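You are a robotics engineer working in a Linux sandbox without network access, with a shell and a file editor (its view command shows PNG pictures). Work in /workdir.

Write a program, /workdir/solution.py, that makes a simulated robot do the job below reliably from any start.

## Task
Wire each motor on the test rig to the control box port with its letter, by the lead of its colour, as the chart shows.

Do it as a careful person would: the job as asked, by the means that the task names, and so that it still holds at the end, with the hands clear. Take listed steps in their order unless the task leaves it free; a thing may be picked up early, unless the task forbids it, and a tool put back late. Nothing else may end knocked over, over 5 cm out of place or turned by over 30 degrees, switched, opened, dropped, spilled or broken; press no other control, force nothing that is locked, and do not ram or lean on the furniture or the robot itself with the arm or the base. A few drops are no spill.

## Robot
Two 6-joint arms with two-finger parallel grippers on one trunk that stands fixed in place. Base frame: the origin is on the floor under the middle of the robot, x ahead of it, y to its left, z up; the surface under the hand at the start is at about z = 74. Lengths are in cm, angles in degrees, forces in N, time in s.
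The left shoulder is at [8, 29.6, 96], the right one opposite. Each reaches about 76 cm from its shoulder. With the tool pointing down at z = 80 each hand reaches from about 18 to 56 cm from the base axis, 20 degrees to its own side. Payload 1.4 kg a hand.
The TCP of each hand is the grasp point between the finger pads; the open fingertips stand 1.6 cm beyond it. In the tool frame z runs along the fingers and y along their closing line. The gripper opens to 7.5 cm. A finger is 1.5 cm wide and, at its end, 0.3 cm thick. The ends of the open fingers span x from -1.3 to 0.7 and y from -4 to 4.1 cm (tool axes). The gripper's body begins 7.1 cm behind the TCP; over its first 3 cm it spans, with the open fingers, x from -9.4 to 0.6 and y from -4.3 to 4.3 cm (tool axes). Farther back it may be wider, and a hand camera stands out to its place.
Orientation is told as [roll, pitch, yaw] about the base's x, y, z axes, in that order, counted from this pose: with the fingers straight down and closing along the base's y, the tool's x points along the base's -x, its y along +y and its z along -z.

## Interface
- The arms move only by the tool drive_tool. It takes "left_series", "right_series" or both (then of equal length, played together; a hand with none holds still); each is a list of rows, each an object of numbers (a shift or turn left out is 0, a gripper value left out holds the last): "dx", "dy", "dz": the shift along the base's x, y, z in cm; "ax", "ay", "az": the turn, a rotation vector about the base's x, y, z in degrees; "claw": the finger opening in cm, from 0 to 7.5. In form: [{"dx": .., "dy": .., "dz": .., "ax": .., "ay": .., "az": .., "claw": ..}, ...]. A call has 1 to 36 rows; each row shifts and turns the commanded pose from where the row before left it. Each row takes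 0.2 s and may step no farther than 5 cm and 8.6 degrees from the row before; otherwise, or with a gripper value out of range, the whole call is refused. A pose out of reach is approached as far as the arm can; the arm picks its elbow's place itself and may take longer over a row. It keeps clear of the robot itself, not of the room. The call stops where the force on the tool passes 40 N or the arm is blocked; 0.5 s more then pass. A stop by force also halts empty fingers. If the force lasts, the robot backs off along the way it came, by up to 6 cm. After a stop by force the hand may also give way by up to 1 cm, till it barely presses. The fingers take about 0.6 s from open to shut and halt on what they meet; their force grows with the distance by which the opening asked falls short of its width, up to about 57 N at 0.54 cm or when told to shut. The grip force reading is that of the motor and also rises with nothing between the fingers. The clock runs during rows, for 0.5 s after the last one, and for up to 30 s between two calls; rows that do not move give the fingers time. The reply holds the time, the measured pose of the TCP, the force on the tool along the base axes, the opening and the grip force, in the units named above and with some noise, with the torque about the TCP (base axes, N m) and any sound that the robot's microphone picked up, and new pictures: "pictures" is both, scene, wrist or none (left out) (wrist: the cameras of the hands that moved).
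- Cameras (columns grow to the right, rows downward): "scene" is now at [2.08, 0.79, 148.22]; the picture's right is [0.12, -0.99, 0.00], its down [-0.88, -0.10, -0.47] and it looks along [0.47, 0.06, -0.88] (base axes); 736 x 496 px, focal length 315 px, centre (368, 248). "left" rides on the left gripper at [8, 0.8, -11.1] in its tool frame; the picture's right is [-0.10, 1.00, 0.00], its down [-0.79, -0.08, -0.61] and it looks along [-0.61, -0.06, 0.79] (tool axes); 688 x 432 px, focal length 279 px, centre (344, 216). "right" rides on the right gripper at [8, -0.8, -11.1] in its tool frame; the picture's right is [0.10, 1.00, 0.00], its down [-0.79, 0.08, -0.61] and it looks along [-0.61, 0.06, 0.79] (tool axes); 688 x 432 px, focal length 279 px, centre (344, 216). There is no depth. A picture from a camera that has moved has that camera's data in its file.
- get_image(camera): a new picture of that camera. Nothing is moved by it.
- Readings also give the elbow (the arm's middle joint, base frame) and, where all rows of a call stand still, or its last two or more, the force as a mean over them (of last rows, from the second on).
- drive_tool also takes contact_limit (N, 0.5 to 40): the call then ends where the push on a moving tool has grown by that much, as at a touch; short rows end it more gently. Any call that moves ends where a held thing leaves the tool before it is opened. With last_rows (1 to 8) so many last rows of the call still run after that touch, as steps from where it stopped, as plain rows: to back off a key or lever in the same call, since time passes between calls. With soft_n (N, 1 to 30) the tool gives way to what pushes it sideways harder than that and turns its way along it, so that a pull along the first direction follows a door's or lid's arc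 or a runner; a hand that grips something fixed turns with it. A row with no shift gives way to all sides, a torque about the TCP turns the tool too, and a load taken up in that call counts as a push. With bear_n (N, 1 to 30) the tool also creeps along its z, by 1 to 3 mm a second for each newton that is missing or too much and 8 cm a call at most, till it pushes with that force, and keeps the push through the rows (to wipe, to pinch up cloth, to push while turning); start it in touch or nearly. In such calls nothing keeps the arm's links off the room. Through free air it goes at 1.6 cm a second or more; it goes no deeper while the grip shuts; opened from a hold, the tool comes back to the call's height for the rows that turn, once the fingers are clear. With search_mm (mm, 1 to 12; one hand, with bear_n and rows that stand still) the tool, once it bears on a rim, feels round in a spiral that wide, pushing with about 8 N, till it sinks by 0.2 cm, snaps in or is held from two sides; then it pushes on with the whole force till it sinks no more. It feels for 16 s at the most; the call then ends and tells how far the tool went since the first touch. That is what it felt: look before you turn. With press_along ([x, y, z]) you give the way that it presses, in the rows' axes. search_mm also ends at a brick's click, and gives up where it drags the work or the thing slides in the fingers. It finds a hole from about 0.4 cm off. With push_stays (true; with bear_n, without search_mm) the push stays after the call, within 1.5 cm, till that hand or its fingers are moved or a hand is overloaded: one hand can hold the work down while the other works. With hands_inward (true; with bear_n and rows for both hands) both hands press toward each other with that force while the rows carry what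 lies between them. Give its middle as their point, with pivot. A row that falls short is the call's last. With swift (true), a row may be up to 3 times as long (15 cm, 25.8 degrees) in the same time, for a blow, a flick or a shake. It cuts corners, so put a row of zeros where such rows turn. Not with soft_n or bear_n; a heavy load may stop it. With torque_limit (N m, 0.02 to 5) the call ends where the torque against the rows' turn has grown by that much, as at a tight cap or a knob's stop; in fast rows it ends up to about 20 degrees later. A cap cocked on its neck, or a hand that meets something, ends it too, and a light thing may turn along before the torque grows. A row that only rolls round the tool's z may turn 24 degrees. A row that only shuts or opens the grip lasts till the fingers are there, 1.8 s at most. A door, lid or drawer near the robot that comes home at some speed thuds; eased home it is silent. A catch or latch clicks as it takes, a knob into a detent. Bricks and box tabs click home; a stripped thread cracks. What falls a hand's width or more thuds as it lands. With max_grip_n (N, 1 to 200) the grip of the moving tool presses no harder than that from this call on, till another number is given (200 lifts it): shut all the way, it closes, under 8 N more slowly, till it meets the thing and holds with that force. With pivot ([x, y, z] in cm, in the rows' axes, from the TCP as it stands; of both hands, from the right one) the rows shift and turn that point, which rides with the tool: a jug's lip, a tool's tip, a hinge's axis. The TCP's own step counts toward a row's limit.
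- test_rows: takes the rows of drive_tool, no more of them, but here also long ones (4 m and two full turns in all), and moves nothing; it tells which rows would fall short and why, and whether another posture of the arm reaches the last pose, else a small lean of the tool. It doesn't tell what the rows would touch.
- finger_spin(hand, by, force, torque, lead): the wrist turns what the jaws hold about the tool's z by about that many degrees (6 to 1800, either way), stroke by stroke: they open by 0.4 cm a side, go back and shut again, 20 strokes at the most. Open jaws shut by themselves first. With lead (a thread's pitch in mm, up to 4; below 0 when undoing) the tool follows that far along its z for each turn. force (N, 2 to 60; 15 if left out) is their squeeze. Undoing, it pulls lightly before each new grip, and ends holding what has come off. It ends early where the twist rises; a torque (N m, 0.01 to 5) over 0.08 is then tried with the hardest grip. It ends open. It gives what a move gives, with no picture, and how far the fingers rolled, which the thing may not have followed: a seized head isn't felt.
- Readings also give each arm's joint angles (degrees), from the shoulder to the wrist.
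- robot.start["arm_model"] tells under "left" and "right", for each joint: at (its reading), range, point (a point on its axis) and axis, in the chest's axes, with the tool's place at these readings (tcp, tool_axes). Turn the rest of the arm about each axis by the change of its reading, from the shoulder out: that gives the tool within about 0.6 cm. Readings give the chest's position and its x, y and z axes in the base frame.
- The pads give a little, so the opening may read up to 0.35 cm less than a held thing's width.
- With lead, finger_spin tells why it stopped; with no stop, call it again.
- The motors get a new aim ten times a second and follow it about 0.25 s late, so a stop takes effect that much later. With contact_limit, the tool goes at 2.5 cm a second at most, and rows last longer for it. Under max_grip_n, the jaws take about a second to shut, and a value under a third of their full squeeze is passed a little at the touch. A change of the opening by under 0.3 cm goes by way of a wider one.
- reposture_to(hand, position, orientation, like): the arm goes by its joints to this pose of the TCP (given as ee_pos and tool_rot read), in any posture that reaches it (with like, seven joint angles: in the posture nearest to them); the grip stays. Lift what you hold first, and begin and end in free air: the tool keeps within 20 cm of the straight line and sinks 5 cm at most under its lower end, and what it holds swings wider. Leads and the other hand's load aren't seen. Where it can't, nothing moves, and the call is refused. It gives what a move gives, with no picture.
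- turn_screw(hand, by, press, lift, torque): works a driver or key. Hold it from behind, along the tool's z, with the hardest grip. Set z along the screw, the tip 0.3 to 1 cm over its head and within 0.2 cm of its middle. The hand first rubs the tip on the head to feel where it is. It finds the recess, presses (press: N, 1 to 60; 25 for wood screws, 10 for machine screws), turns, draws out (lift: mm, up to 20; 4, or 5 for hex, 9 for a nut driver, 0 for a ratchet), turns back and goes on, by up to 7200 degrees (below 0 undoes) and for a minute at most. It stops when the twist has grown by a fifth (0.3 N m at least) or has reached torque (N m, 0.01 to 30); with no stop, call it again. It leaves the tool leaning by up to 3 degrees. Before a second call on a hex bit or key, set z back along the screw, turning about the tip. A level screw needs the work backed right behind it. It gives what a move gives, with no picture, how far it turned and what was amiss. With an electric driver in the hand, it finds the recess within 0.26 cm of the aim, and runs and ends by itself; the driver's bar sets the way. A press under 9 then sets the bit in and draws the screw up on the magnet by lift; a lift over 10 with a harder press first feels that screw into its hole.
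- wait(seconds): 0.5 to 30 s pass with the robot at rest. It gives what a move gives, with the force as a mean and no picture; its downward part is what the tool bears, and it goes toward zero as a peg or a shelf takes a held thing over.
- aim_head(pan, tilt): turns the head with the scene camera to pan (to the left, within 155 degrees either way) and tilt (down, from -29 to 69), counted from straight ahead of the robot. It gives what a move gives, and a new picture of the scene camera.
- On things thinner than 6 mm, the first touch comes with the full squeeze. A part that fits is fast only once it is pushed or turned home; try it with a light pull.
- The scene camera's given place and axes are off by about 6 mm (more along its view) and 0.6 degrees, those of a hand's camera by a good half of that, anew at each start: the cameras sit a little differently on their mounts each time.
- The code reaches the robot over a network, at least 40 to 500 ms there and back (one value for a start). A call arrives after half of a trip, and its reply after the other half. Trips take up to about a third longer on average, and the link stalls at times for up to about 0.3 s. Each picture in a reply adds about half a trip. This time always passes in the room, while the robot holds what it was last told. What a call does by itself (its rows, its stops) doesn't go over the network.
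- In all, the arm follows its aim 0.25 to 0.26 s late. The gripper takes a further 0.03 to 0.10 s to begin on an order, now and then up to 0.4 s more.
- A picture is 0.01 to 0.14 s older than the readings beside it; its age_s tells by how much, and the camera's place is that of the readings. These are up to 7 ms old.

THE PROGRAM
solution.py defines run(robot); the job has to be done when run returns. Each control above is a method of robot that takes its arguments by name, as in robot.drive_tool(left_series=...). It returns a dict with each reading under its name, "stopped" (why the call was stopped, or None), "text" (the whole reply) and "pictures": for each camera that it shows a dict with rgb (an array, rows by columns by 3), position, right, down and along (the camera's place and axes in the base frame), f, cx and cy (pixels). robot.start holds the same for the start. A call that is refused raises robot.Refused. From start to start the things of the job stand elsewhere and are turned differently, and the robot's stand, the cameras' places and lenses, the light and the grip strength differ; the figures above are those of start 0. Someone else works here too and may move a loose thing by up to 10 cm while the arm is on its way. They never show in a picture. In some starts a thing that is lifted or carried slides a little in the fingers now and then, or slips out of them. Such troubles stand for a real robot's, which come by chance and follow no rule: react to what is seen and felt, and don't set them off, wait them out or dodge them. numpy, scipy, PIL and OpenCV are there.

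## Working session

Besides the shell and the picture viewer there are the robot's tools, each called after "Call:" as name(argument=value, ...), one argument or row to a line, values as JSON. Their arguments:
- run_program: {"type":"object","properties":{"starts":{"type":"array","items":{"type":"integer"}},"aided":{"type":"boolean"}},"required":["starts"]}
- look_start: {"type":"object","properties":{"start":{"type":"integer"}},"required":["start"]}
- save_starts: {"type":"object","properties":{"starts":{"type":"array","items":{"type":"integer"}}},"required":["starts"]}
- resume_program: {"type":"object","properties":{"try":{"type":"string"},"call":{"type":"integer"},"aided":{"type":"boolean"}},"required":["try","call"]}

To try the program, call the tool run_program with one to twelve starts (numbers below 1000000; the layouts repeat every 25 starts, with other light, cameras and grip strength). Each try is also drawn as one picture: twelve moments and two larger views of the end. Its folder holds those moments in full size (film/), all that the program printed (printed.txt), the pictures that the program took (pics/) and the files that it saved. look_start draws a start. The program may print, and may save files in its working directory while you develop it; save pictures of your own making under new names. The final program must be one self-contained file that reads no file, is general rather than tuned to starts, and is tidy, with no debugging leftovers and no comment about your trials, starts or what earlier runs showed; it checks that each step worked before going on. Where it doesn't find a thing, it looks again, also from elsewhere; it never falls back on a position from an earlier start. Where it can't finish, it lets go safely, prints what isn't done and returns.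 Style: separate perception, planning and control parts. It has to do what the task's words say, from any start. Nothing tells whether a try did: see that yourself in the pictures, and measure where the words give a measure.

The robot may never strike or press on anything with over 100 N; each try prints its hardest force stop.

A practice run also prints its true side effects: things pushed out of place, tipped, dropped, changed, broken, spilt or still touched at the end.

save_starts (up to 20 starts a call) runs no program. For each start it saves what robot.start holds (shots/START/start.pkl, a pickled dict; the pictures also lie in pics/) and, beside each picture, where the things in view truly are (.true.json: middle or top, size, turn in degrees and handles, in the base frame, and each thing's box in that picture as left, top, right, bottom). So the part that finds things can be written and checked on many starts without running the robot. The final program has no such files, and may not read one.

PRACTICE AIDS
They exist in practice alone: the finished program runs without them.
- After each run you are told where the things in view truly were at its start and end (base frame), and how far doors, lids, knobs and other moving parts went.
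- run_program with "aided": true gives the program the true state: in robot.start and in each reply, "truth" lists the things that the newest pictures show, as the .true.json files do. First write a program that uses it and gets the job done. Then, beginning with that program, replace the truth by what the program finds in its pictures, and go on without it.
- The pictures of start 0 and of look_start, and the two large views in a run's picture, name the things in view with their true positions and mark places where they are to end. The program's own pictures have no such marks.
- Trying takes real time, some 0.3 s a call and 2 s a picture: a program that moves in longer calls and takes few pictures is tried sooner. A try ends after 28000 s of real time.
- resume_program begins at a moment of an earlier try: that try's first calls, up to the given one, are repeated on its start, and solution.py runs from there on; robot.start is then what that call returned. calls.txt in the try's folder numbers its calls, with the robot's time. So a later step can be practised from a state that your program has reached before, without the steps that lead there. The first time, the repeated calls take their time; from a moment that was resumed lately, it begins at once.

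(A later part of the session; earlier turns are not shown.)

```bash
cd /workdir && wc -l src/*.py && cat dev/build.sh && cat src/a_model.py
```

```text
  127 src/a_model.py
  484 src/b_perception.py
  403 src/c_planning.py
  519 src/d_control.py
   18 src/e_debug.py
 1551 total
cd /workdir; cat src/[a-z]_*.py > ${1:-dev/sol.py}
"""Wires each motor of the test rig to its control box port with the lead of its colour.

The program looks at the table, chooses one move of one plug, makes it and looks again.
A lead that lies far from its sockets is walked there, one end at a time.

Lengths are in cm, angles in degrees. Unless told otherwise, places are in the rig's frame:
origin on the table under the middle of the box's face, x into the rig, y to the left, z up.
A plug's frame has its origin in the middle of the body, x along the tongue and z up.
"""
from contextlib import suppress
from copy import copy
from dataclasses import dataclass
from itertools import combinations, product

import cv2
import numpy as np
from scipy.sparse.csgraph import connected_components
from scipy.spatial import KDTree
from scipy.spatial.transform import Rotation

# ======================================================================================
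# Geometry
# ======================================================================================

X, Y, Z = np.eye(3)
FINGERS_DOWN = np.diag([-1.0, 1.0, -1.0])


def frame(position=(0, 0, 0), turn=(0, 0, 0)):
    """Pose matrix (or a stack of them) from a position and a rotation vector."""
    position, turn = np.broadcast_arrays(np.asarray(position, float), np.asarray(turn, float))
    pose = np.zeros(position.shape[:-1] + (4, 4))
    rotation = Rotation.from_rotvec(np.radians(turn).reshape(-1, 3)).as_matrix()
    pose[..., :3, :3] = rotation.reshape(position.shape + (3,))
    pose[..., :3, 3] = position
    pose[..., 3, 3] = 1
    return pose


def place_of(pose):
    return pose[..., :3, 3]


def turn_of(pose):
    return Rotation.from_matrix(pose[..., :3, :3]).as_rotvec(degrees=True)


def yaw_of(pose):
    return np.degrees(np.arctan2(pose[..., 1, 0], pose[..., 0, 0]))


def carry(pose, points):
    """Points of a pose's own frame in the outer frame."""
    return np.asarray(points) @ np.swapaxes(pose[..., :3, :3], -1, -2) + pose[..., None, :3, 3]


def nudged(pose, step):
    """The pose shifted by step[:3] and turned about its origin by step[3:], in outer axes."""
    step = np.asarray(step, float)
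    moved = frame(turn=step[..., 3:]) @ pose
    moved[..., :3, 3] = place_of(pose) + step[..., :3]
    return moved


def shifted(pose, shift):
    return frame(shift) @ pose


def step_between(start, goal):
    """The step for which nudged(start, step) is the goal."""
    turn = turn_of(goal[..., :3, :3] @ np.swapaxes(start[..., :3, :3], -1, -2))
    return np.concatenate([place_of(goal) - place_of(start), turn], axis=-1)


def corners(xs, ys, zs):
    return np.array(list(product(xs, ys, zs)), float)


def ramp(value, zero, one):
    return np.clip((value - zero) / (one - zero), 0, 1)


def length(vectors):
    return np.linalg.norm(vectors, axis=-1)


# ======================================================================================
# What the things are like
# ======================================================================================

LETTER_OF = {"red": "X", "green": "Y", "blue": "Z", "yellow": "E"}      # the wiring chart
COLOURS = tuple(LETTER_OF)
PORT_Y = {"X": 6.6, "Y": 2.2, "Z": -2.2, "E": -6.6}
MOTOR_Y = (24.0, 15.5, -15.5, -24.0)
SLOT_Z, SLOT_HALF = 3.39, (0.625, 0.313)
BOX_HALF, BOX_BOTTOM, BOX_TOP = 9.04, 1.45, 6.0
BOARD_FRONT, BOARD_HALF, BOARD_TOP = -0.51, 27.95, 1.04
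BLOCK_HALF, BLOCK_BOTTOM, BLOCK_TOP, BLOCK_DEPTH = 1.33, 1.685, 4.5, 1.66
MOTOR_FRONT, MOTOR_BAND_TOP = 1.44, 5.46
PLATE_FRONT, PLATE_HALF, PLATE_Z = 0.35, 2.77, 1.29
DISC_X, DISC_TOP, DISC_RADIUS, DISC_THICK = 3.55, 8.67, 1.546, 0.476
TABLE_HEIGHT, WOOD = 74.0, (190, 148, 95)

PLUG_HALF, PLUG_CHAMFER = np.array([1.2, 0.8, 0.6]), 0.144
TONGUE_TIP = 2.01
PLUG_PARTS = (("body", -PLUG_HALF + 0.03, PLUG_HALF - 0.03),
              ("tongue", (1.2, -0.55, -0.2), (TONGUE_TIP, 0.55, 0.2)),
              ("boot", (-2.2, -0.28, -0.28), (-1.2, 0.28, 0.28)),
              ("cable", (-3.4, -0.2, -0.25), (-2.2, 0.2, 0.15)))

# One finger in the tool's frame, y counted from its pad: tip (inner, outer), knee,
# shoulder, far corner of the tip, far edge, and the corners of its root.
FINGER = np.array([[0.483, 0, 1.6], [0.575, 0.253, 1.65], [0.595, 0.736, -1.133],
                   [0.679, 2.366, -5.249], [-0.759, 0, 1.509], [-4.026, 0.129, -2.441],
                   [-4.1, 0, -6.6], [0.7, 0, -6.6], [0.7, 2.4, -6.6]])
HAND_BODY = corners((-9.4, 0.7), (-4.5, 4.5), (-5.9, -10.0))


def finger_points(width, side):
    return (FINGER + Y * width / 2) * [1, side, 1]


def seat_pose(y):
    """Pose of a plug that is home in the slot at y."""
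    return frame((-PLUG_HALF[0], y, SLOT_Z))
```

```bash
cd /workdir && cat src/b_perception.py | head -520
```

```text
# ======================================================================================
# Perception
# ======================================================================================

# Mixes of red, green and blue that tell each colour from greys, even under a glossy highlight.
CHROMA = {"red": (1, -1.2, 0), "green": (-1, 1, 0), "blue": (-1, 0, 1), "yellow": (0, 1, -1.05)}
# How each colour shifts the wood's logarithms of red over green and of green over blue.
CABLE_TINT = {"red": (1, 0), "green": (-0.95, 0.3), "blue": (-0.4, -0.92), "yellow": (0, 1)}


class Image:
    """A picture, with maps that tell how much each pixel looks like each material."""

    def __init__(self, picture):
        self.rgb = self.balanced(picture["rgb"].astype(np.float32))
        self.f, self.centre = picture["f"], np.array([picture["cx"], picture["cy"]])
        self.given_pose = frame(picture["position"])
        axes = np.array([picture["right"], picture["down"], picture["along"]]).T
        self.given_pose[:3, :3] = Rotation.from_matrix(axes).as_matrix()
        self.hidden = np.zeros(self.rgb.shape[:2], np.float32)

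        red, green, blue = cv2.split(cv2.GaussianBlur(self.rgb, (0, 0), 0.5))
        warm, deep = np.log((red + 8) / (green + 8)), np.log((green + 8) / (blue + 8))
        top = np.maximum(np.maximum(red, green), blue)
        lit = ramp(top, 22, 40)
        greenish = (0.21 - warm) * ramp(deep, 0.15, 0.33) * ramp(red, 205, 175)
        self.tint = {"red": lit * (warm - 0.6 * deep) * ramp(deep, -0.1, 0.1) / 0.9,
                     "green": lit * greenish,
                     "blue": lit * (0.3 - deep) * ramp(red, 160, 130),
                     "yellow": lit * (deep - 1.5 * warm - 0.06) * ramp(greenish, 0.35, 0.15) / 0.8}
        self.like = {"red": ramp(self.tint["red"], 0.28, 0.6), "green": ramp(self.tint["green"], 0.25, 0.55),
                     "blue": ramp(self.tint["blue"], 0.36, 0.62), "yellow": ramp(self.tint["yellow"], 0.28, 0.6)}
        vivid = np.max(list(self.like.values()), axis=0)
        dark = ramp(top, 120, 65) * (1 - vivid)
        pale = ramp(deep, 0.32, 0.22) * (1 - vivid) * (1 - dark)
        self.like.update(vivid=vivid, dark=dark, pale=pale, wood=1 - vivid - dark - pale,
                         bright=pale * ramp(np.minimum(red, blue), 115, 165))

    @staticmethod
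    def balanced(rgb):
        """The picture with brightness and colour cast evened out on the table's wood."""
        few = rgb[::4, ::4].reshape(-1, 3)
        warm, deep = -np.diff(np.log(few + 8), axis=1).T
        wood = (warm > 0.05) & (warm < 0.45) & (deep > 0.25) & (deep < 0.65) & (few[:, 0] > 100)
        return rgb * np.float32(WOOD / np.median(few[wood], axis=0)) if wood.mean() > 0.02 else rgb

    def project(self, camera, points):
        local = carry(np.linalg.inv(camera), points)
        return self.centre + self.f * local[..., :2] / np.maximum(local[..., 2:], 0.5)

    def rays(self, camera, pixels):
        pixels = np.atleast_2d(pixels)
        local = np.c_[(pixels - self.centre) / self.f, np.ones(len(pixels))]
        return local @ camera[:3, :3].T

    def on_level(self, camera, pixels, z):
        """Where the rays of these pixels meet the level z."""
        rays = self.rays(camera, pixels)
        return place_of(camera) + rays * (z - camera[2, 3]) / np.minimum(rays[:, 2:], -1e-3)

    def without(self, camera, bodies):
        """The picture with the pixels hidden that these convex bodies cover."""
        image = copy(self)
        image.hidden = self.hidden.copy()
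        for points in bodies:
            fill(image.hidden, self.project(camera, points), 1)
        return image


def fill(layer, pixels, value):
    hull = cv2.convexHull(np.clip(pixels, -2e4, 2e4).astype(np.float32))
    cv2.fillConvexPoly(layer, np.round((hull - 0.5) * 16).astype(np.int32), value, shift=4)


def sample(layer, pixels, outside=0.0, method=cv2.INTER_LINEAR):
    """Values of a map at an array (one or two axes) of pixel places."""
    grid = np.clip(pixels - 0.5, -50, 5000).astype(np.float32)
    values = cv2.remap(layer, grid if grid.ndim == 3 else grid[None], None, method, borderValue=outside)
    return values if grid.ndim == 3 else values[0]


def search(score, spread, rounds=5, count=300):
    """The parameters near zero with the best score, by sampling ever closer round the best."""
    random = np.random.default_rng(0)
    best, spread = np.zeros(len(spread)), np.asarray(spread, float)
    for stage in range(rounds):
        trials = best + spread * random.standard_normal((count, len(spread)))
        trials[0] = best
        scores = score(trials, stage)
        elite = trials[np.argsort(-scores)[:count // 12]]
        best, spread = elite[0], np.maximum(elite.std(axis=0), 0.4 * spread)
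    return best, scores.max()


@dataclass
class Edges:
    """Points on edges of a model; `rise` leads to the side that is brighter in `layer`."""
    points: np.ndarray
    tangents: np.ndarray
    rise: np.ndarray
    layer: np.ndarray

    @staticmethod
    def along(segments):
        rows = []
        for start, end, count, rise, layer in segments:
            start, end = np.array(start, float), np.array(end, float)
            rows += [(start + (end - start) * (i + 1) / (count + 1), (end - start) / length(end - start), rise, layer)
                     for i in range(count)]
        return Edges(*(np.array(column) for column in zip(*rows)))

    def moved(self, pose):
        return Edges(carry(pose, self.points), self.tangents @ pose[:3, :3].T, self.rise @ pose[:3, :3].T, self.layer)


def find_edges(image, camera, edges, radius):
    """Seeks each edge point across its edge. Gives the pixels found, the normals and which are sound."""
    pixels = image.project(camera, edges.points)
    along = image.project(camera, edges.points + 0.01 * edges.tangents) - pixels
    along /= length(along)[:, None] + 1e-12
    normals = along[:, ::-1] * [1, -1]
    normals *= np.sign(((image.project(camera, edges.points + 0.01 * edges.rise) - pixels) * normals).sum(1))[:, None]
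    offsets = np.arange(-radius - 1, radius + 1.01, 0.25)
    line = pixels[:, None] + normals[:, None] * offsets[:, None]
    profile = sum(sample(image.rgb, line + k * along[:, None], method=cv2.INTER_CUBIC) for k in (-1, 0, 1)) / 3
    contrast = np.zeros((len(pixels), len(offsets) - 6))
    for layer in set(edges.layer):
        rows = edges.layer == layer
        if layer in CHROMA:
            level = profile[rows] @ CHROMA[layer]
            contrast[rows] = 1.5 * (level[:, 6:] - level[:, :-6])
        elif layer in image.like:
            inside = sample(image.like[layer], line[rows, 3:-3] + 2.5 * normals[rows, None])
            beyond = sample(image.like[layer], line[rows, 3:-3] - 2.5 * normals[rows, None])
            contrast[rows] = length(profile[rows, 6:] - profile[rows, :-6]) * ramp(inside - beyond, 0.2, 0.6)
        else:
            level = profile[rows].min(axis=2) if layer == "white" else profile[rows].max(axis=2)
            contrast[rows] = 1.5 * (level[:, 6:] - level[:, :-6])
    offsets, each = offsets[3:-3], np.arange(len(pixels))
    peak = np.zeros_like(contrast)
    peak[:, 1:-1] = contrast[:, 1:-1] * (contrast[:, 1:-1] >= np.maximum(contrast[:, :-2], contrast[:, 2:]))
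    best = np.clip((peak * np.exp(-0.5 * (offsets / radius) ** 2)).argmax(1), 1, len(offsets) - 2)
    before, top, after = (contrast[each, best + k] for k in (-1, 0, 1))
    fine = np.clip(0.5 * (before - after) / np.minimum(before - 2 * top + after, -1e-6), -1, 1)
    found = pixels + normals * (offsets[best] + 0.25 * fine)[:, None]
    in_view = np.max([sample(image.hidden, pixels + k * normals, outside=1) for k in (-3, 0, 3)], axis=0) < 0.01
    return found, normals, in_view & (peak[each, best] > 14), in_view


@dataclass
class Fit:
    step: np.ndarray            # the parameters found
    information: np.ndarray     # what the picture alone tells of them
    matched: int                # edge points that lie on an edge of the picture
    visible: int


def fit_edges(image, model, covariance, radii, expected=None):
    """Fits parameters so that model(parameters) = (camera, edges) lies on the picture's edges."""
    prior = np.linalg.inv(covariance)
    step = np.zeros(len(prior))
    expected = step if expected is None else expected
    for radius in radii:
        camera, edges = model(step)
        found, normals, sound, in_view = find_edges(image, camera, edges, radius)

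        def misfit(parameters):
            camera, edges = model(parameters)
            return ((image.project(camera, edges.points) - found) * normals).sum(1)[sound]

        error = misfit(step)
        slope = np.array([(misfit(step + 1e-3 * unit) - error) / 1e-3 for unit in np.eye(len(step))]).T
        change = np.zeros(len(step))
        for _ in range(8):
            weight = (1 + ((error + slope @ change) / (0.45 * radius)) ** 2) ** -2 / (0.35 * radius) ** 2
            information = slope.T @ (slope * weight[:, None])
            change = -np.linalg.solve(information + prior, slope.T @ (weight * error) + prior @ (step - expected))
        step = step + change
    return Fit(step, information, int((abs(error + slope @ change) < 0.8).sum()), int(in_view.sum()))


# ---------------------------------------------------------------------------- the hand

def calibrate_mount(image, mount, width):
    """The hand camera's pose in the tool's frame, from the outline of the open fingers."""
    segments = []
    for side in (1, -1):
        p = finger_points(width, side)
        segments += [(p[0], p[1], 2, Z, "light"), (p[1], p[2], 10, side * Y, "light"),
                     (p[2], p[3], 14, side * Y, "light"), (p[0], p[4], 5, -side * Y, "light"),
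                     (p[4], p[5], 10, -side * Y, "light")]
    edges = Edges.along(segments)
    fit = fit_edges(image, lambda step: (nudged(mount, step), edges), np.diag([0.3] * 3 + [0.25] * 3) ** 2,
                    (20, 20, 14, 10, 6, 4, 3, 2, 2))
    return nudged(mount, fit.step), fit.matched / len(edges.points)


# ---------------------------------------------------------------------------- the rig

def rig_patches():
    """Points on the rig and round it, by material."""
    pale = [corners([0], np.arange(-8.7, 8.8, 1.45), (1.8, 2.5, 4.2)), corners([0.3, 2.5], (-8.7, -4.4, 0, 4.4, 8.7), [BOX_TOP])]
    wood = [corners((-1.6, -0.5), np.arange(-27, 27.1, 3), [0.4]), corners([0.3, 1.5], (-19.75, -11.5, -9.7, 9.7, 11.5, 19.75), [1.05])]
    dark, vivid = [corners([0], PORT_Y.values(), [SLOT_Z])], []
    for y in MOTOR_Y:
        pale.append(corners([0], y + np.array([-1, 0, 1]), (2.1, 2.6, 4.2)))
        dark.append(corners([0], [y], [SLOT_Z]))
        dark.append(corners([MOTOR_FRONT], y + np.array([-1.7, 1.7]), (3.2, 4.2, 5.1)))
        vivid.append(corners(DISC_X + np.array([-1.1, 0.0]), y + np.array([-1.1, 1.1]), [DISC_TOP - 0.15]))
        vivid.append(corners([0.7], y + np.array([-2.2, 2.2]), [PLATE_Z]))
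    return {name: np.vstack(points) for name, points in dict(pale=pale, wood=wood, dark=dark, vivid=vivid).items()}


def rig_edges():
    """The straight edges of the rig, as seen from the front."""
    segments = [((BOARD_FRONT, -BOARD_HALF, 0), (BOARD_FRONT, BOARD_HALF, 0), 40, -Z, "light"),
                ((BOARD_FRONT, -BOARD_HALF, BOARD_TOP), (BOARD_FRONT, BOARD_HALF, BOARD_TOP), 40, Z, "light"),
                ((0, -BOX_HALF, BOX_BOTTOM), (0, BOX_HALF, BOX_BOTTOM), 20, Z, "white"),
                ((0, -BOX_HALF, BOX_TOP), (0, BOX_HALF, BOX_TOP), 20, Z, "white")]
    (wide, high), front = SLOT_HALF, MOTOR_FRONT
    for side in (1, -1):
        segments.append(((0, side * BOX_HALF, BOX_BOTTOM), (0, side * BOX_HALF, BOX_TOP), 8, -side * Y, "white"))
        segments.append(((BOARD_FRONT, side * BOARD_HALF, 0), (BOARD_FRONT, side * BOARD_HALF, BOARD_TOP), 3, side * Y, "light"))
        for y in (*PORT_Y.values(), *MOTOR_Y):
            z = SLOT_Z + side * high
            segments.append(((0, y - 0.8 * wide, z), (0, y + 0.8 * wide, z), 4, side * Z, "light"))
            segments.append(((0, y + side * wide, SLOT_Z - high / 2), (0, y + side * wide, SLOT_Z + high / 2), 3, side * Y, "light"))
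        for y in MOTOR_Y:
            edge = y + side * BLOCK_HALF
            segments.append(((0, edge, BLOCK_BOTTOM), (0, edge, BLOCK_TOP), 5, -side * Y, "white"))
    for y in MOTOR_Y:
        left, right = y + BLOCK_HALF, y - BLOCK_HALF
        segments += [((0, left, BLOCK_BOTTOM), (0, right, BLOCK_BOTTOM), 4, Z, "white"),
                     ((BLOCK_DEPTH, left, BLOCK_TOP), (BLOCK_DEPTH, right, BLOCK_TOP), 4, -X, "white"),
                     ((front, y - 1.7, MOTOR_BAND_TOP), (front, y + 1.7, MOTOR_BAND_TOP), 6, Z, "light"),
                     ((PLATE_FRONT, y - PLATE_HALF, PLATE_Z), (PLATE_FRONT, y + PLATE_HALF, PLATE_Z), 6, X, "vivid")]
    return segments


def outline(image, camera, points, layer, spacing, shortest=0.0):
    """Segments of the outline of a convex body."""
    hull = points[cv2.convexHull(image.project(camera, points).astype(np.float32), returnPoints=False)[:, 0]]
    return [(a, b, max(1, round(length(b - a) / spacing)), points.mean(0) - (a + b) / 2, layer)
            for a, b in zip(hull, np.roll(hull, 1, axis=0)) if length(b - a) > shortest]


RIG_PATCHES, RIG_EDGES = rig_patches(), rig_edges()
DISC_RIM = np.array([(DISC_X + DISC_RADIUS * np.cos(a), DISC_RADIUS * np.sin(a), z)
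                     for a in np.arange(16) * np.pi / 8 for z in (DISC_TOP, DISC_TOP - DISC_THICK)])


def rig_likeness(image, cameras, blur):
    """For each of these camera poses: how well the picture shows the rig's materials in their places."""
    total = 0
    for name, points in RIG_PATCHES.items():
        layer = np.where(image.hidden > 0, 0.3, image.like[name]).astype(np.float32)
        total = total + sample(cv2.GaussianBlur(layer, (0, 0), blur), image.project(cameras, points), 0.3).mean(-1)
    return total / len(RIG_PATCHES)


def find_rig(image):
    """The rig's pose in the base frame from a scene picture, and how well it matches."""
    grid = np.array(list(product(np.arange(36, 66, 1.5), np.arange(-30, 31, 1.5), (-16, -8, 0, 8, 16))))
    poses = frame(np.c_[grid[:, :2], np.full(len(grid), TABLE_HEIGHT)], grid[:, 2:] * Z)
    rig = poses[rig_likeness(image, np.linalg.inv(poses) @ image.given_pose, 2.5).argmax()]

    def score(steps, stage):
        return rig_likeness(image, np.linalg.inv(nudged(rig, steps)) @ image.given_pose, max(2 - 0.4 * stage, 0.6))

    step, match = search(score, (0.8, 0.8, 0.8, 0, 0, 3), rounds=7)
    return nudged(rig, step), match


def motor_places(image, camera):
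    """The y of the motor of each colour, from the discs on their shafts."""
    rim = corners(DISC_X + np.array([-0.9, 0, 0.9]), (-0.9, 0, 0.9), [DISC_TOP])
    seen = [[sample(image.like[colour], image.project(camera, rim + y * Y)).mean() for y in MOTOR_Y] for colour in COLOURS]
    return {colour: MOTOR_Y[np.argmax(row)] for colour, row in zip(COLOURS, seen) if max(row) > 0.2}


def locate_hand(image, tool, mount, covariance):
    """The true pose of the tool from the rig in its camera's picture, given an estimate and its covariance."""
    root = np.linalg.cholesky(covariance)
    start = tool
    if np.sqrt(np.diag(covariance)[3:]).max() > 1.0:
        def score(units, stage):
            cameras = nudged(tool, units @ root.T) @ mount
            return rig_likeness(image, cameras, max(7 - 1.2 * stage, 1)) - 0.002 * (units ** 2).sum(1)
        start = nudged(tool, root @ search(score, np.ones(6), rounds=8, count=500)[0])
    segments = list(RIG_EDGES)
    for y in MOTOR_Y:
        segments += outline(image, start @ mount, DISC_RIM + y * Y, "vivid", 0.7)
    edges = Edges.along(segments)
    fit = fit_edges(image, lambda step: (nudged(start, step) @ mount, edges), covariance,
                    (6, 5, 4, 3, 2, 2, 1.5), step_between(start, tool))
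    return nudged(start, fit.step), fit


# ---------------------------------------------------------------------------- plugs and cables

PLUG_HULL = np.array([corner * (PLUG_HALF - PLUG_CHAMFER * (1 - axis))
                      for corner in corners((-1, 1), (-1, 1), (-1, 1)) for axis in np.eye(3)])


class PlugMatcher:
    """Scores poses of a plug near a place by casting the picture's rays at its parts."""

    def __init__(self, image, camera, colour, place, reach=3.0, gloss=0.0):
        """With `gloss` near 1, the upper face may lack its colour."""
        radius = reach * image.f / length(place - place_of(camera))
        steps = np.linspace(-radius, radius, 33)
        offsets = np.array([(u, v) for u in steps for v in steps if np.hypot(u, v) <= radius])
        pixels = image.project(camera, [place]) + offsets
        pixels = pixels[sample(image.hidden, pixels, outside=1) < 0.5]
        own, pale, dark, tint = (sample(layer, pixels) if len(pixels) else np.zeros(0) for layer in (
            image.like[colour], image.like["bright"], image.like["dark"], image.tint[colour]))
        cable = ramp(tint, 0.08, 0.35)
        self.gain = {"body": 2 * own - 1, "top": (2 - gloss) * own - 1 + gloss, "tongue": 1.8 * pale - 0.2 - own,
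                     "boot": 2.2 * dark - 0.3 - 0.3 * own, "cable": cable - 0.2}
        self.rays, self.eye = image.rays(camera, pixels).astype(np.float32), place_of(camera)
        self.area = (2 * reach / 32) ** 2

    def __call__(self, poses):
        """The matching area, in square cm, for each pose."""
        rotation = poses[:, :3, :3].astype(np.float32)
        eye = np.einsum("hi,hij->hj", self.eye - place_of(poses), rotation).astype(np.float32)
        inverse = 1 / (np.einsum("ni,hij->jhn", self.rays, rotation, optimize=True) + np.float32(1e-9))
        nearest = np.full(inverse.shape[1:], np.inf, np.float32)
        value = np.zeros_like(nearest)
        for name, low, high in PLUG_PARTS:
            a, b = ((np.float32(bound) - eye).T[..., None] * inverse for bound in (low, high))
            entries = np.minimum(a, b)
            enter, leave = entries.max(0), np.maximum(a, b).min(0)
            hit = (leave > enter) & (enter < nearest)
            gain = np.where(entries[2] == enter, self.gain["top"], self.gain[name]) if name == "body" else self.gain[name]
            nearest, value = np.where(hit, enter, nearest), np.where(hit, gain, value)
        return value.sum(1) * self.area


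def lying(x, y, yaw, on_side=False):
    """Pose of a plug that lies on the table."""
    x, y, yaw = np.broadcast_arrays(x, y, yaw)
    pose = frame(np.stack([x, y, 0 * x + PLUG_HALF[1 if on_side else 2]], axis=-1), yaw[..., None] * Z)
    return pose @ frame(turn=90 * on_side * X)


def match_lying(matcher, place, on_side=False, yaw=None):
    """The best pose of a plug on the table near a place, and its score."""
    yaws = np.arange(-180, 180, 10.0)
    scores = matcher(lying(place[0], place[1], yaws, on_side))
    first = np.array([place[0], place[1], yaws[(scores + (0 if yaw is None else 0.3 * np.cos(np.radians(yaws - yaw)))).argmax()]])
    step, score = search(lambda steps, _: matcher(lying(*(first + steps).T, on_side)), (0.25, 0.25, 8), rounds=3, count=48)
    return lying(*(first + step), on_side), score


def colour_peaks(layer, blur, least):
    """Pixel places of the blobs of a map, the strongest first."""
    smooth = cv2.GaussianBlur(layer, (0, 0), blur)
    size = 2 * int(1.5 * blur) + 1
    rows, columns = np.nonzero((smooth >= cv2.dilate(smooth, np.ones((size, size)))) & (smooth > least))
    order = np.argsort(-smooth[rows, columns])
    return np.c_[columns, rows][order] + 0.5


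def find_loose_plugs(image, camera, colour, in_slots):
    """Poses of the plugs of a colour that lie on the table, given the poses of those that are in slots."""
    image = image.without(camera, [carry(plug, PLUG_HULL * 1.3) for plug in in_slots])
    layer = image.like[colour].copy()
    fill(layer, image.project(camera, corners((0.2, 7), (-29, 29), (1, 9))), 0)
    plugs = []
    while len(plugs) + len(in_slots) < 2:
        peaks = colour_peaks(layer * (1 - image.hidden), 0.55 * image.f / length(place_of(camera)), 0.3)
        places = image.on_level(camera, peaks, 0.7) if len(peaks) else np.zeros((0, 3))
        x, y = places[:, 0], abs(places[:, 1])
        places = places[(x > -40) & (x < np.where(y < 29, 0.5, 8)) & (y < 60)]
        found = [match_lying(PlugMatcher(image, camera, colour, place), place) for place in places[:4 - len(plugs)]]
        pose, score = max(found, key=lambda match: match[1], default=(None, 0))
        if score < 1.0:
            break
        plugs.append(pose)
        image = image.without(camera, [carry(pose, PLUG_HULL * 1.1)])
    return plugs


def fit_plug(image, camera, colour, pose, spread, radii=(5, 4, 3, 2, 1.5)):
    """Refines a plug's pose on its outline. The spread is along and about the plug's own axes."""
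    local = np.linalg.inv(pose) @ camera
    edges = Edges.along(outline(image, local, PLUG_HULL, colour, 0.2, 0.5))
    fit = fit_edges(image, lambda step: (local, edges.moved(frame(step[:3], step[3:]))), np.diag(spread) ** 2, radii)
    return pose @ frame(fit.step[:3], fit.step[3:]), fit


def find_plug_near(image, camera, colour, expected, within):
    """The plug on the table that a hand's picture shows nearest to an expected pose: (pose, on its side) or None."""
    scale = image.f / length(place_of(expected) - place_of(camera))
    peaks = colour_peaks(image.like[colour], 0.45 * scale, 0.6)
    places = image.on_level(camera, peaks, 0.65) if len(peaks) else np.zeros((0, 3))
    away = length(places - place_of(expected))
    for index in np.argsort(away)[:3]:
        if away[index] > within:
            break
        matcher = PlugMatcher(image, camera, colour, places[index])
        (flat, flat_score), (side, side_score) = (match_lying(matcher, places[index], on_side, yaw_of(expected))
                                                  for on_side in (False, True))
        if max(flat_score, side_score) > 2.0:
            on_side = side_score > flat_score
            spread = (0.5, 0.04, 0.5, 3, 8, 2) if on_side else (0.5, 0.5, 0.04, 3, 2, 8)
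            return fit_plug(image, camera, colour, side if on_side else flat, spread)[0], on_side
    return None


def find_held_plug(image, mount, colour, expected, spread):
    """The pose, in the tool's frame, of the plug between the fingers, or None."""
    matcher = PlugMatcher(image, mount, colour, place_of(expected), reach=2.2, gloss=0.85)
    spread = np.array(spread)

    def score(steps, _):
        return matcher(expected @ frame(steps[:, :3], steps[:, 3:])) - 0.03 * ((steps / spread) ** 2).sum(1)

    step, match = search(score, 1.5 * spread, rounds=4, count=96)
    if match < 1.0:
        return None
    local = np.linalg.inv(expected) @ mount
    edges = Edges.along(outline(image, local, PLUG_HULL, colour, 0.12, 0.5))
    fit = fit_edges(image, lambda change: (local, edges.moved(frame((step + change)[:3], (step + change)[3:]))),
                    np.diag(spread) ** 2, (4, 3, 2, 1.5), -step)
    DBG('held', step, step + fit.step, round(match, 1), fit.matched, fit.visible)  # DBG
    return expected @ frame((step + fit.step)[:3], (step + fit.step)[3:]) if fit.matched >= 6 else None


def sits_in_slot(image, camera, colour, y):
    """Whether a scene picture shows a plug of this colour at the slot."""
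    body = carry(seat_pose(y), corners((-0.9, -0.2), (-0.3, 0.3), [0.5]))
    return sample(image.like[colour], image.project(camera, body)).mean() > 0.4


def find_cables(image, camera, plugs):
    """For each colour, the places on the table that its cable covers, given the poses of its plugs.

    A cable is thinner than the picture's blur, so its colour is told by the way in which it tints the wood."""
    tints = [image.tint[colour].astype(np.float32) for colour in COLOURS]
    thin = np.any([(cv2.morphologyEx(tint, cv2.MORPH_TOPHAT, np.ones((7, 7))) > 0.13) & (tint > 0.13) for tint in tints], axis=0)
    hue = -np.diff(np.log(cv2.GaussianBlur(image.rgb, (0, 0), 0.8) + 8), axis=2)
    ground = cv2.medianBlur(np.clip(image.rgb, 0, 255).astype(np.uint8), 13) + 8.0
    shifts = (hue + np.diff(np.log(ground), axis=2)) @ np.array([CABLE_TINT[colour] for colour in COLOURS]).T
    kind = shifts.argmax(2)
    thin |= (cv2.morphologyEx(image.rgb[..., 0], cv2.MORPH_BLACKHAT, np.ones((5, 5))) > 40) & (shifts.max(2) > 0.07)
    table = (ground[..., 0] > np.maximum(110, 1.2 * ground[..., 2])) | (cv2.blur(image.like["vivid"], (9, 9)) > 0.1)
    inland = cv2.erode(np.uint8(table), np.ones((5, 5))) > 0
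    places = {}
    for index, colour in enumerate(COLOURS):
        mask = np.uint8(thin & inland & (kind == index))
        _, labels, stats, _ = cv2.connectedComponentsWithStats(mask)
        rows, columns = np.nonzero(mask & (stats[labels, cv2.CC_STAT_AREA] > 7))
        points = image.on_level(camera, np.c_[columns, rows] + 0.5, 0.4)[:, :2]
        points = points[(points[:, 0] < -1) | (abs(points[:, 1]) > BOARD_HALF)]
        points = np.unique(np.round(points * 3) / 3, axis=0)
        ends = [carry(plug, np.outer(np.arange(-3, 2), X))[:, :2] for plug in plugs[colour]]
        places[colour] = linked(points, np.vstack(ends + [np.zeros((0, 2))]), gap=2.8)
    return places


def bend_of(plug, cable):
    """By how many degrees a cable turns counterclockwise on its way from a plug: about 180 from a left plug."""
    tree, turns = KDTree(cable), np.arange(-50, 51, 5)
    place, heading = carry(plug, [-2.4 * X])[0, :2], yaw_of(plug) + 180
    for _ in range(26):
        angles = np.radians(heading + turns)
        ways = np.c_[np.cos(angles), np.sin(angles)]
        gaps = tree.query(place + np.multiply.outer((0.7, 1.4, 2.1), ways), k=4)[0].mean((0, 2)) + 0.002 * abs(turns)
        if gaps.min() > 1.1:
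            break
        place, heading = place + ways[gaps.argmin()], heading + turns[gaps.argmin()]
    return heading - yaw_of(plug) - 180


def linked(points, seeds, gap):
    """The seeds and those points that a chain of short gaps joins to them."""
    points = np.vstack([seeds, points])
    tree = KDTree(points)
    _, labels = connected_components(tree.sparse_distance_matrix(tree, gap), directed=False)
    return points[np.isin(labels, labels[:len(seeds)])]
```

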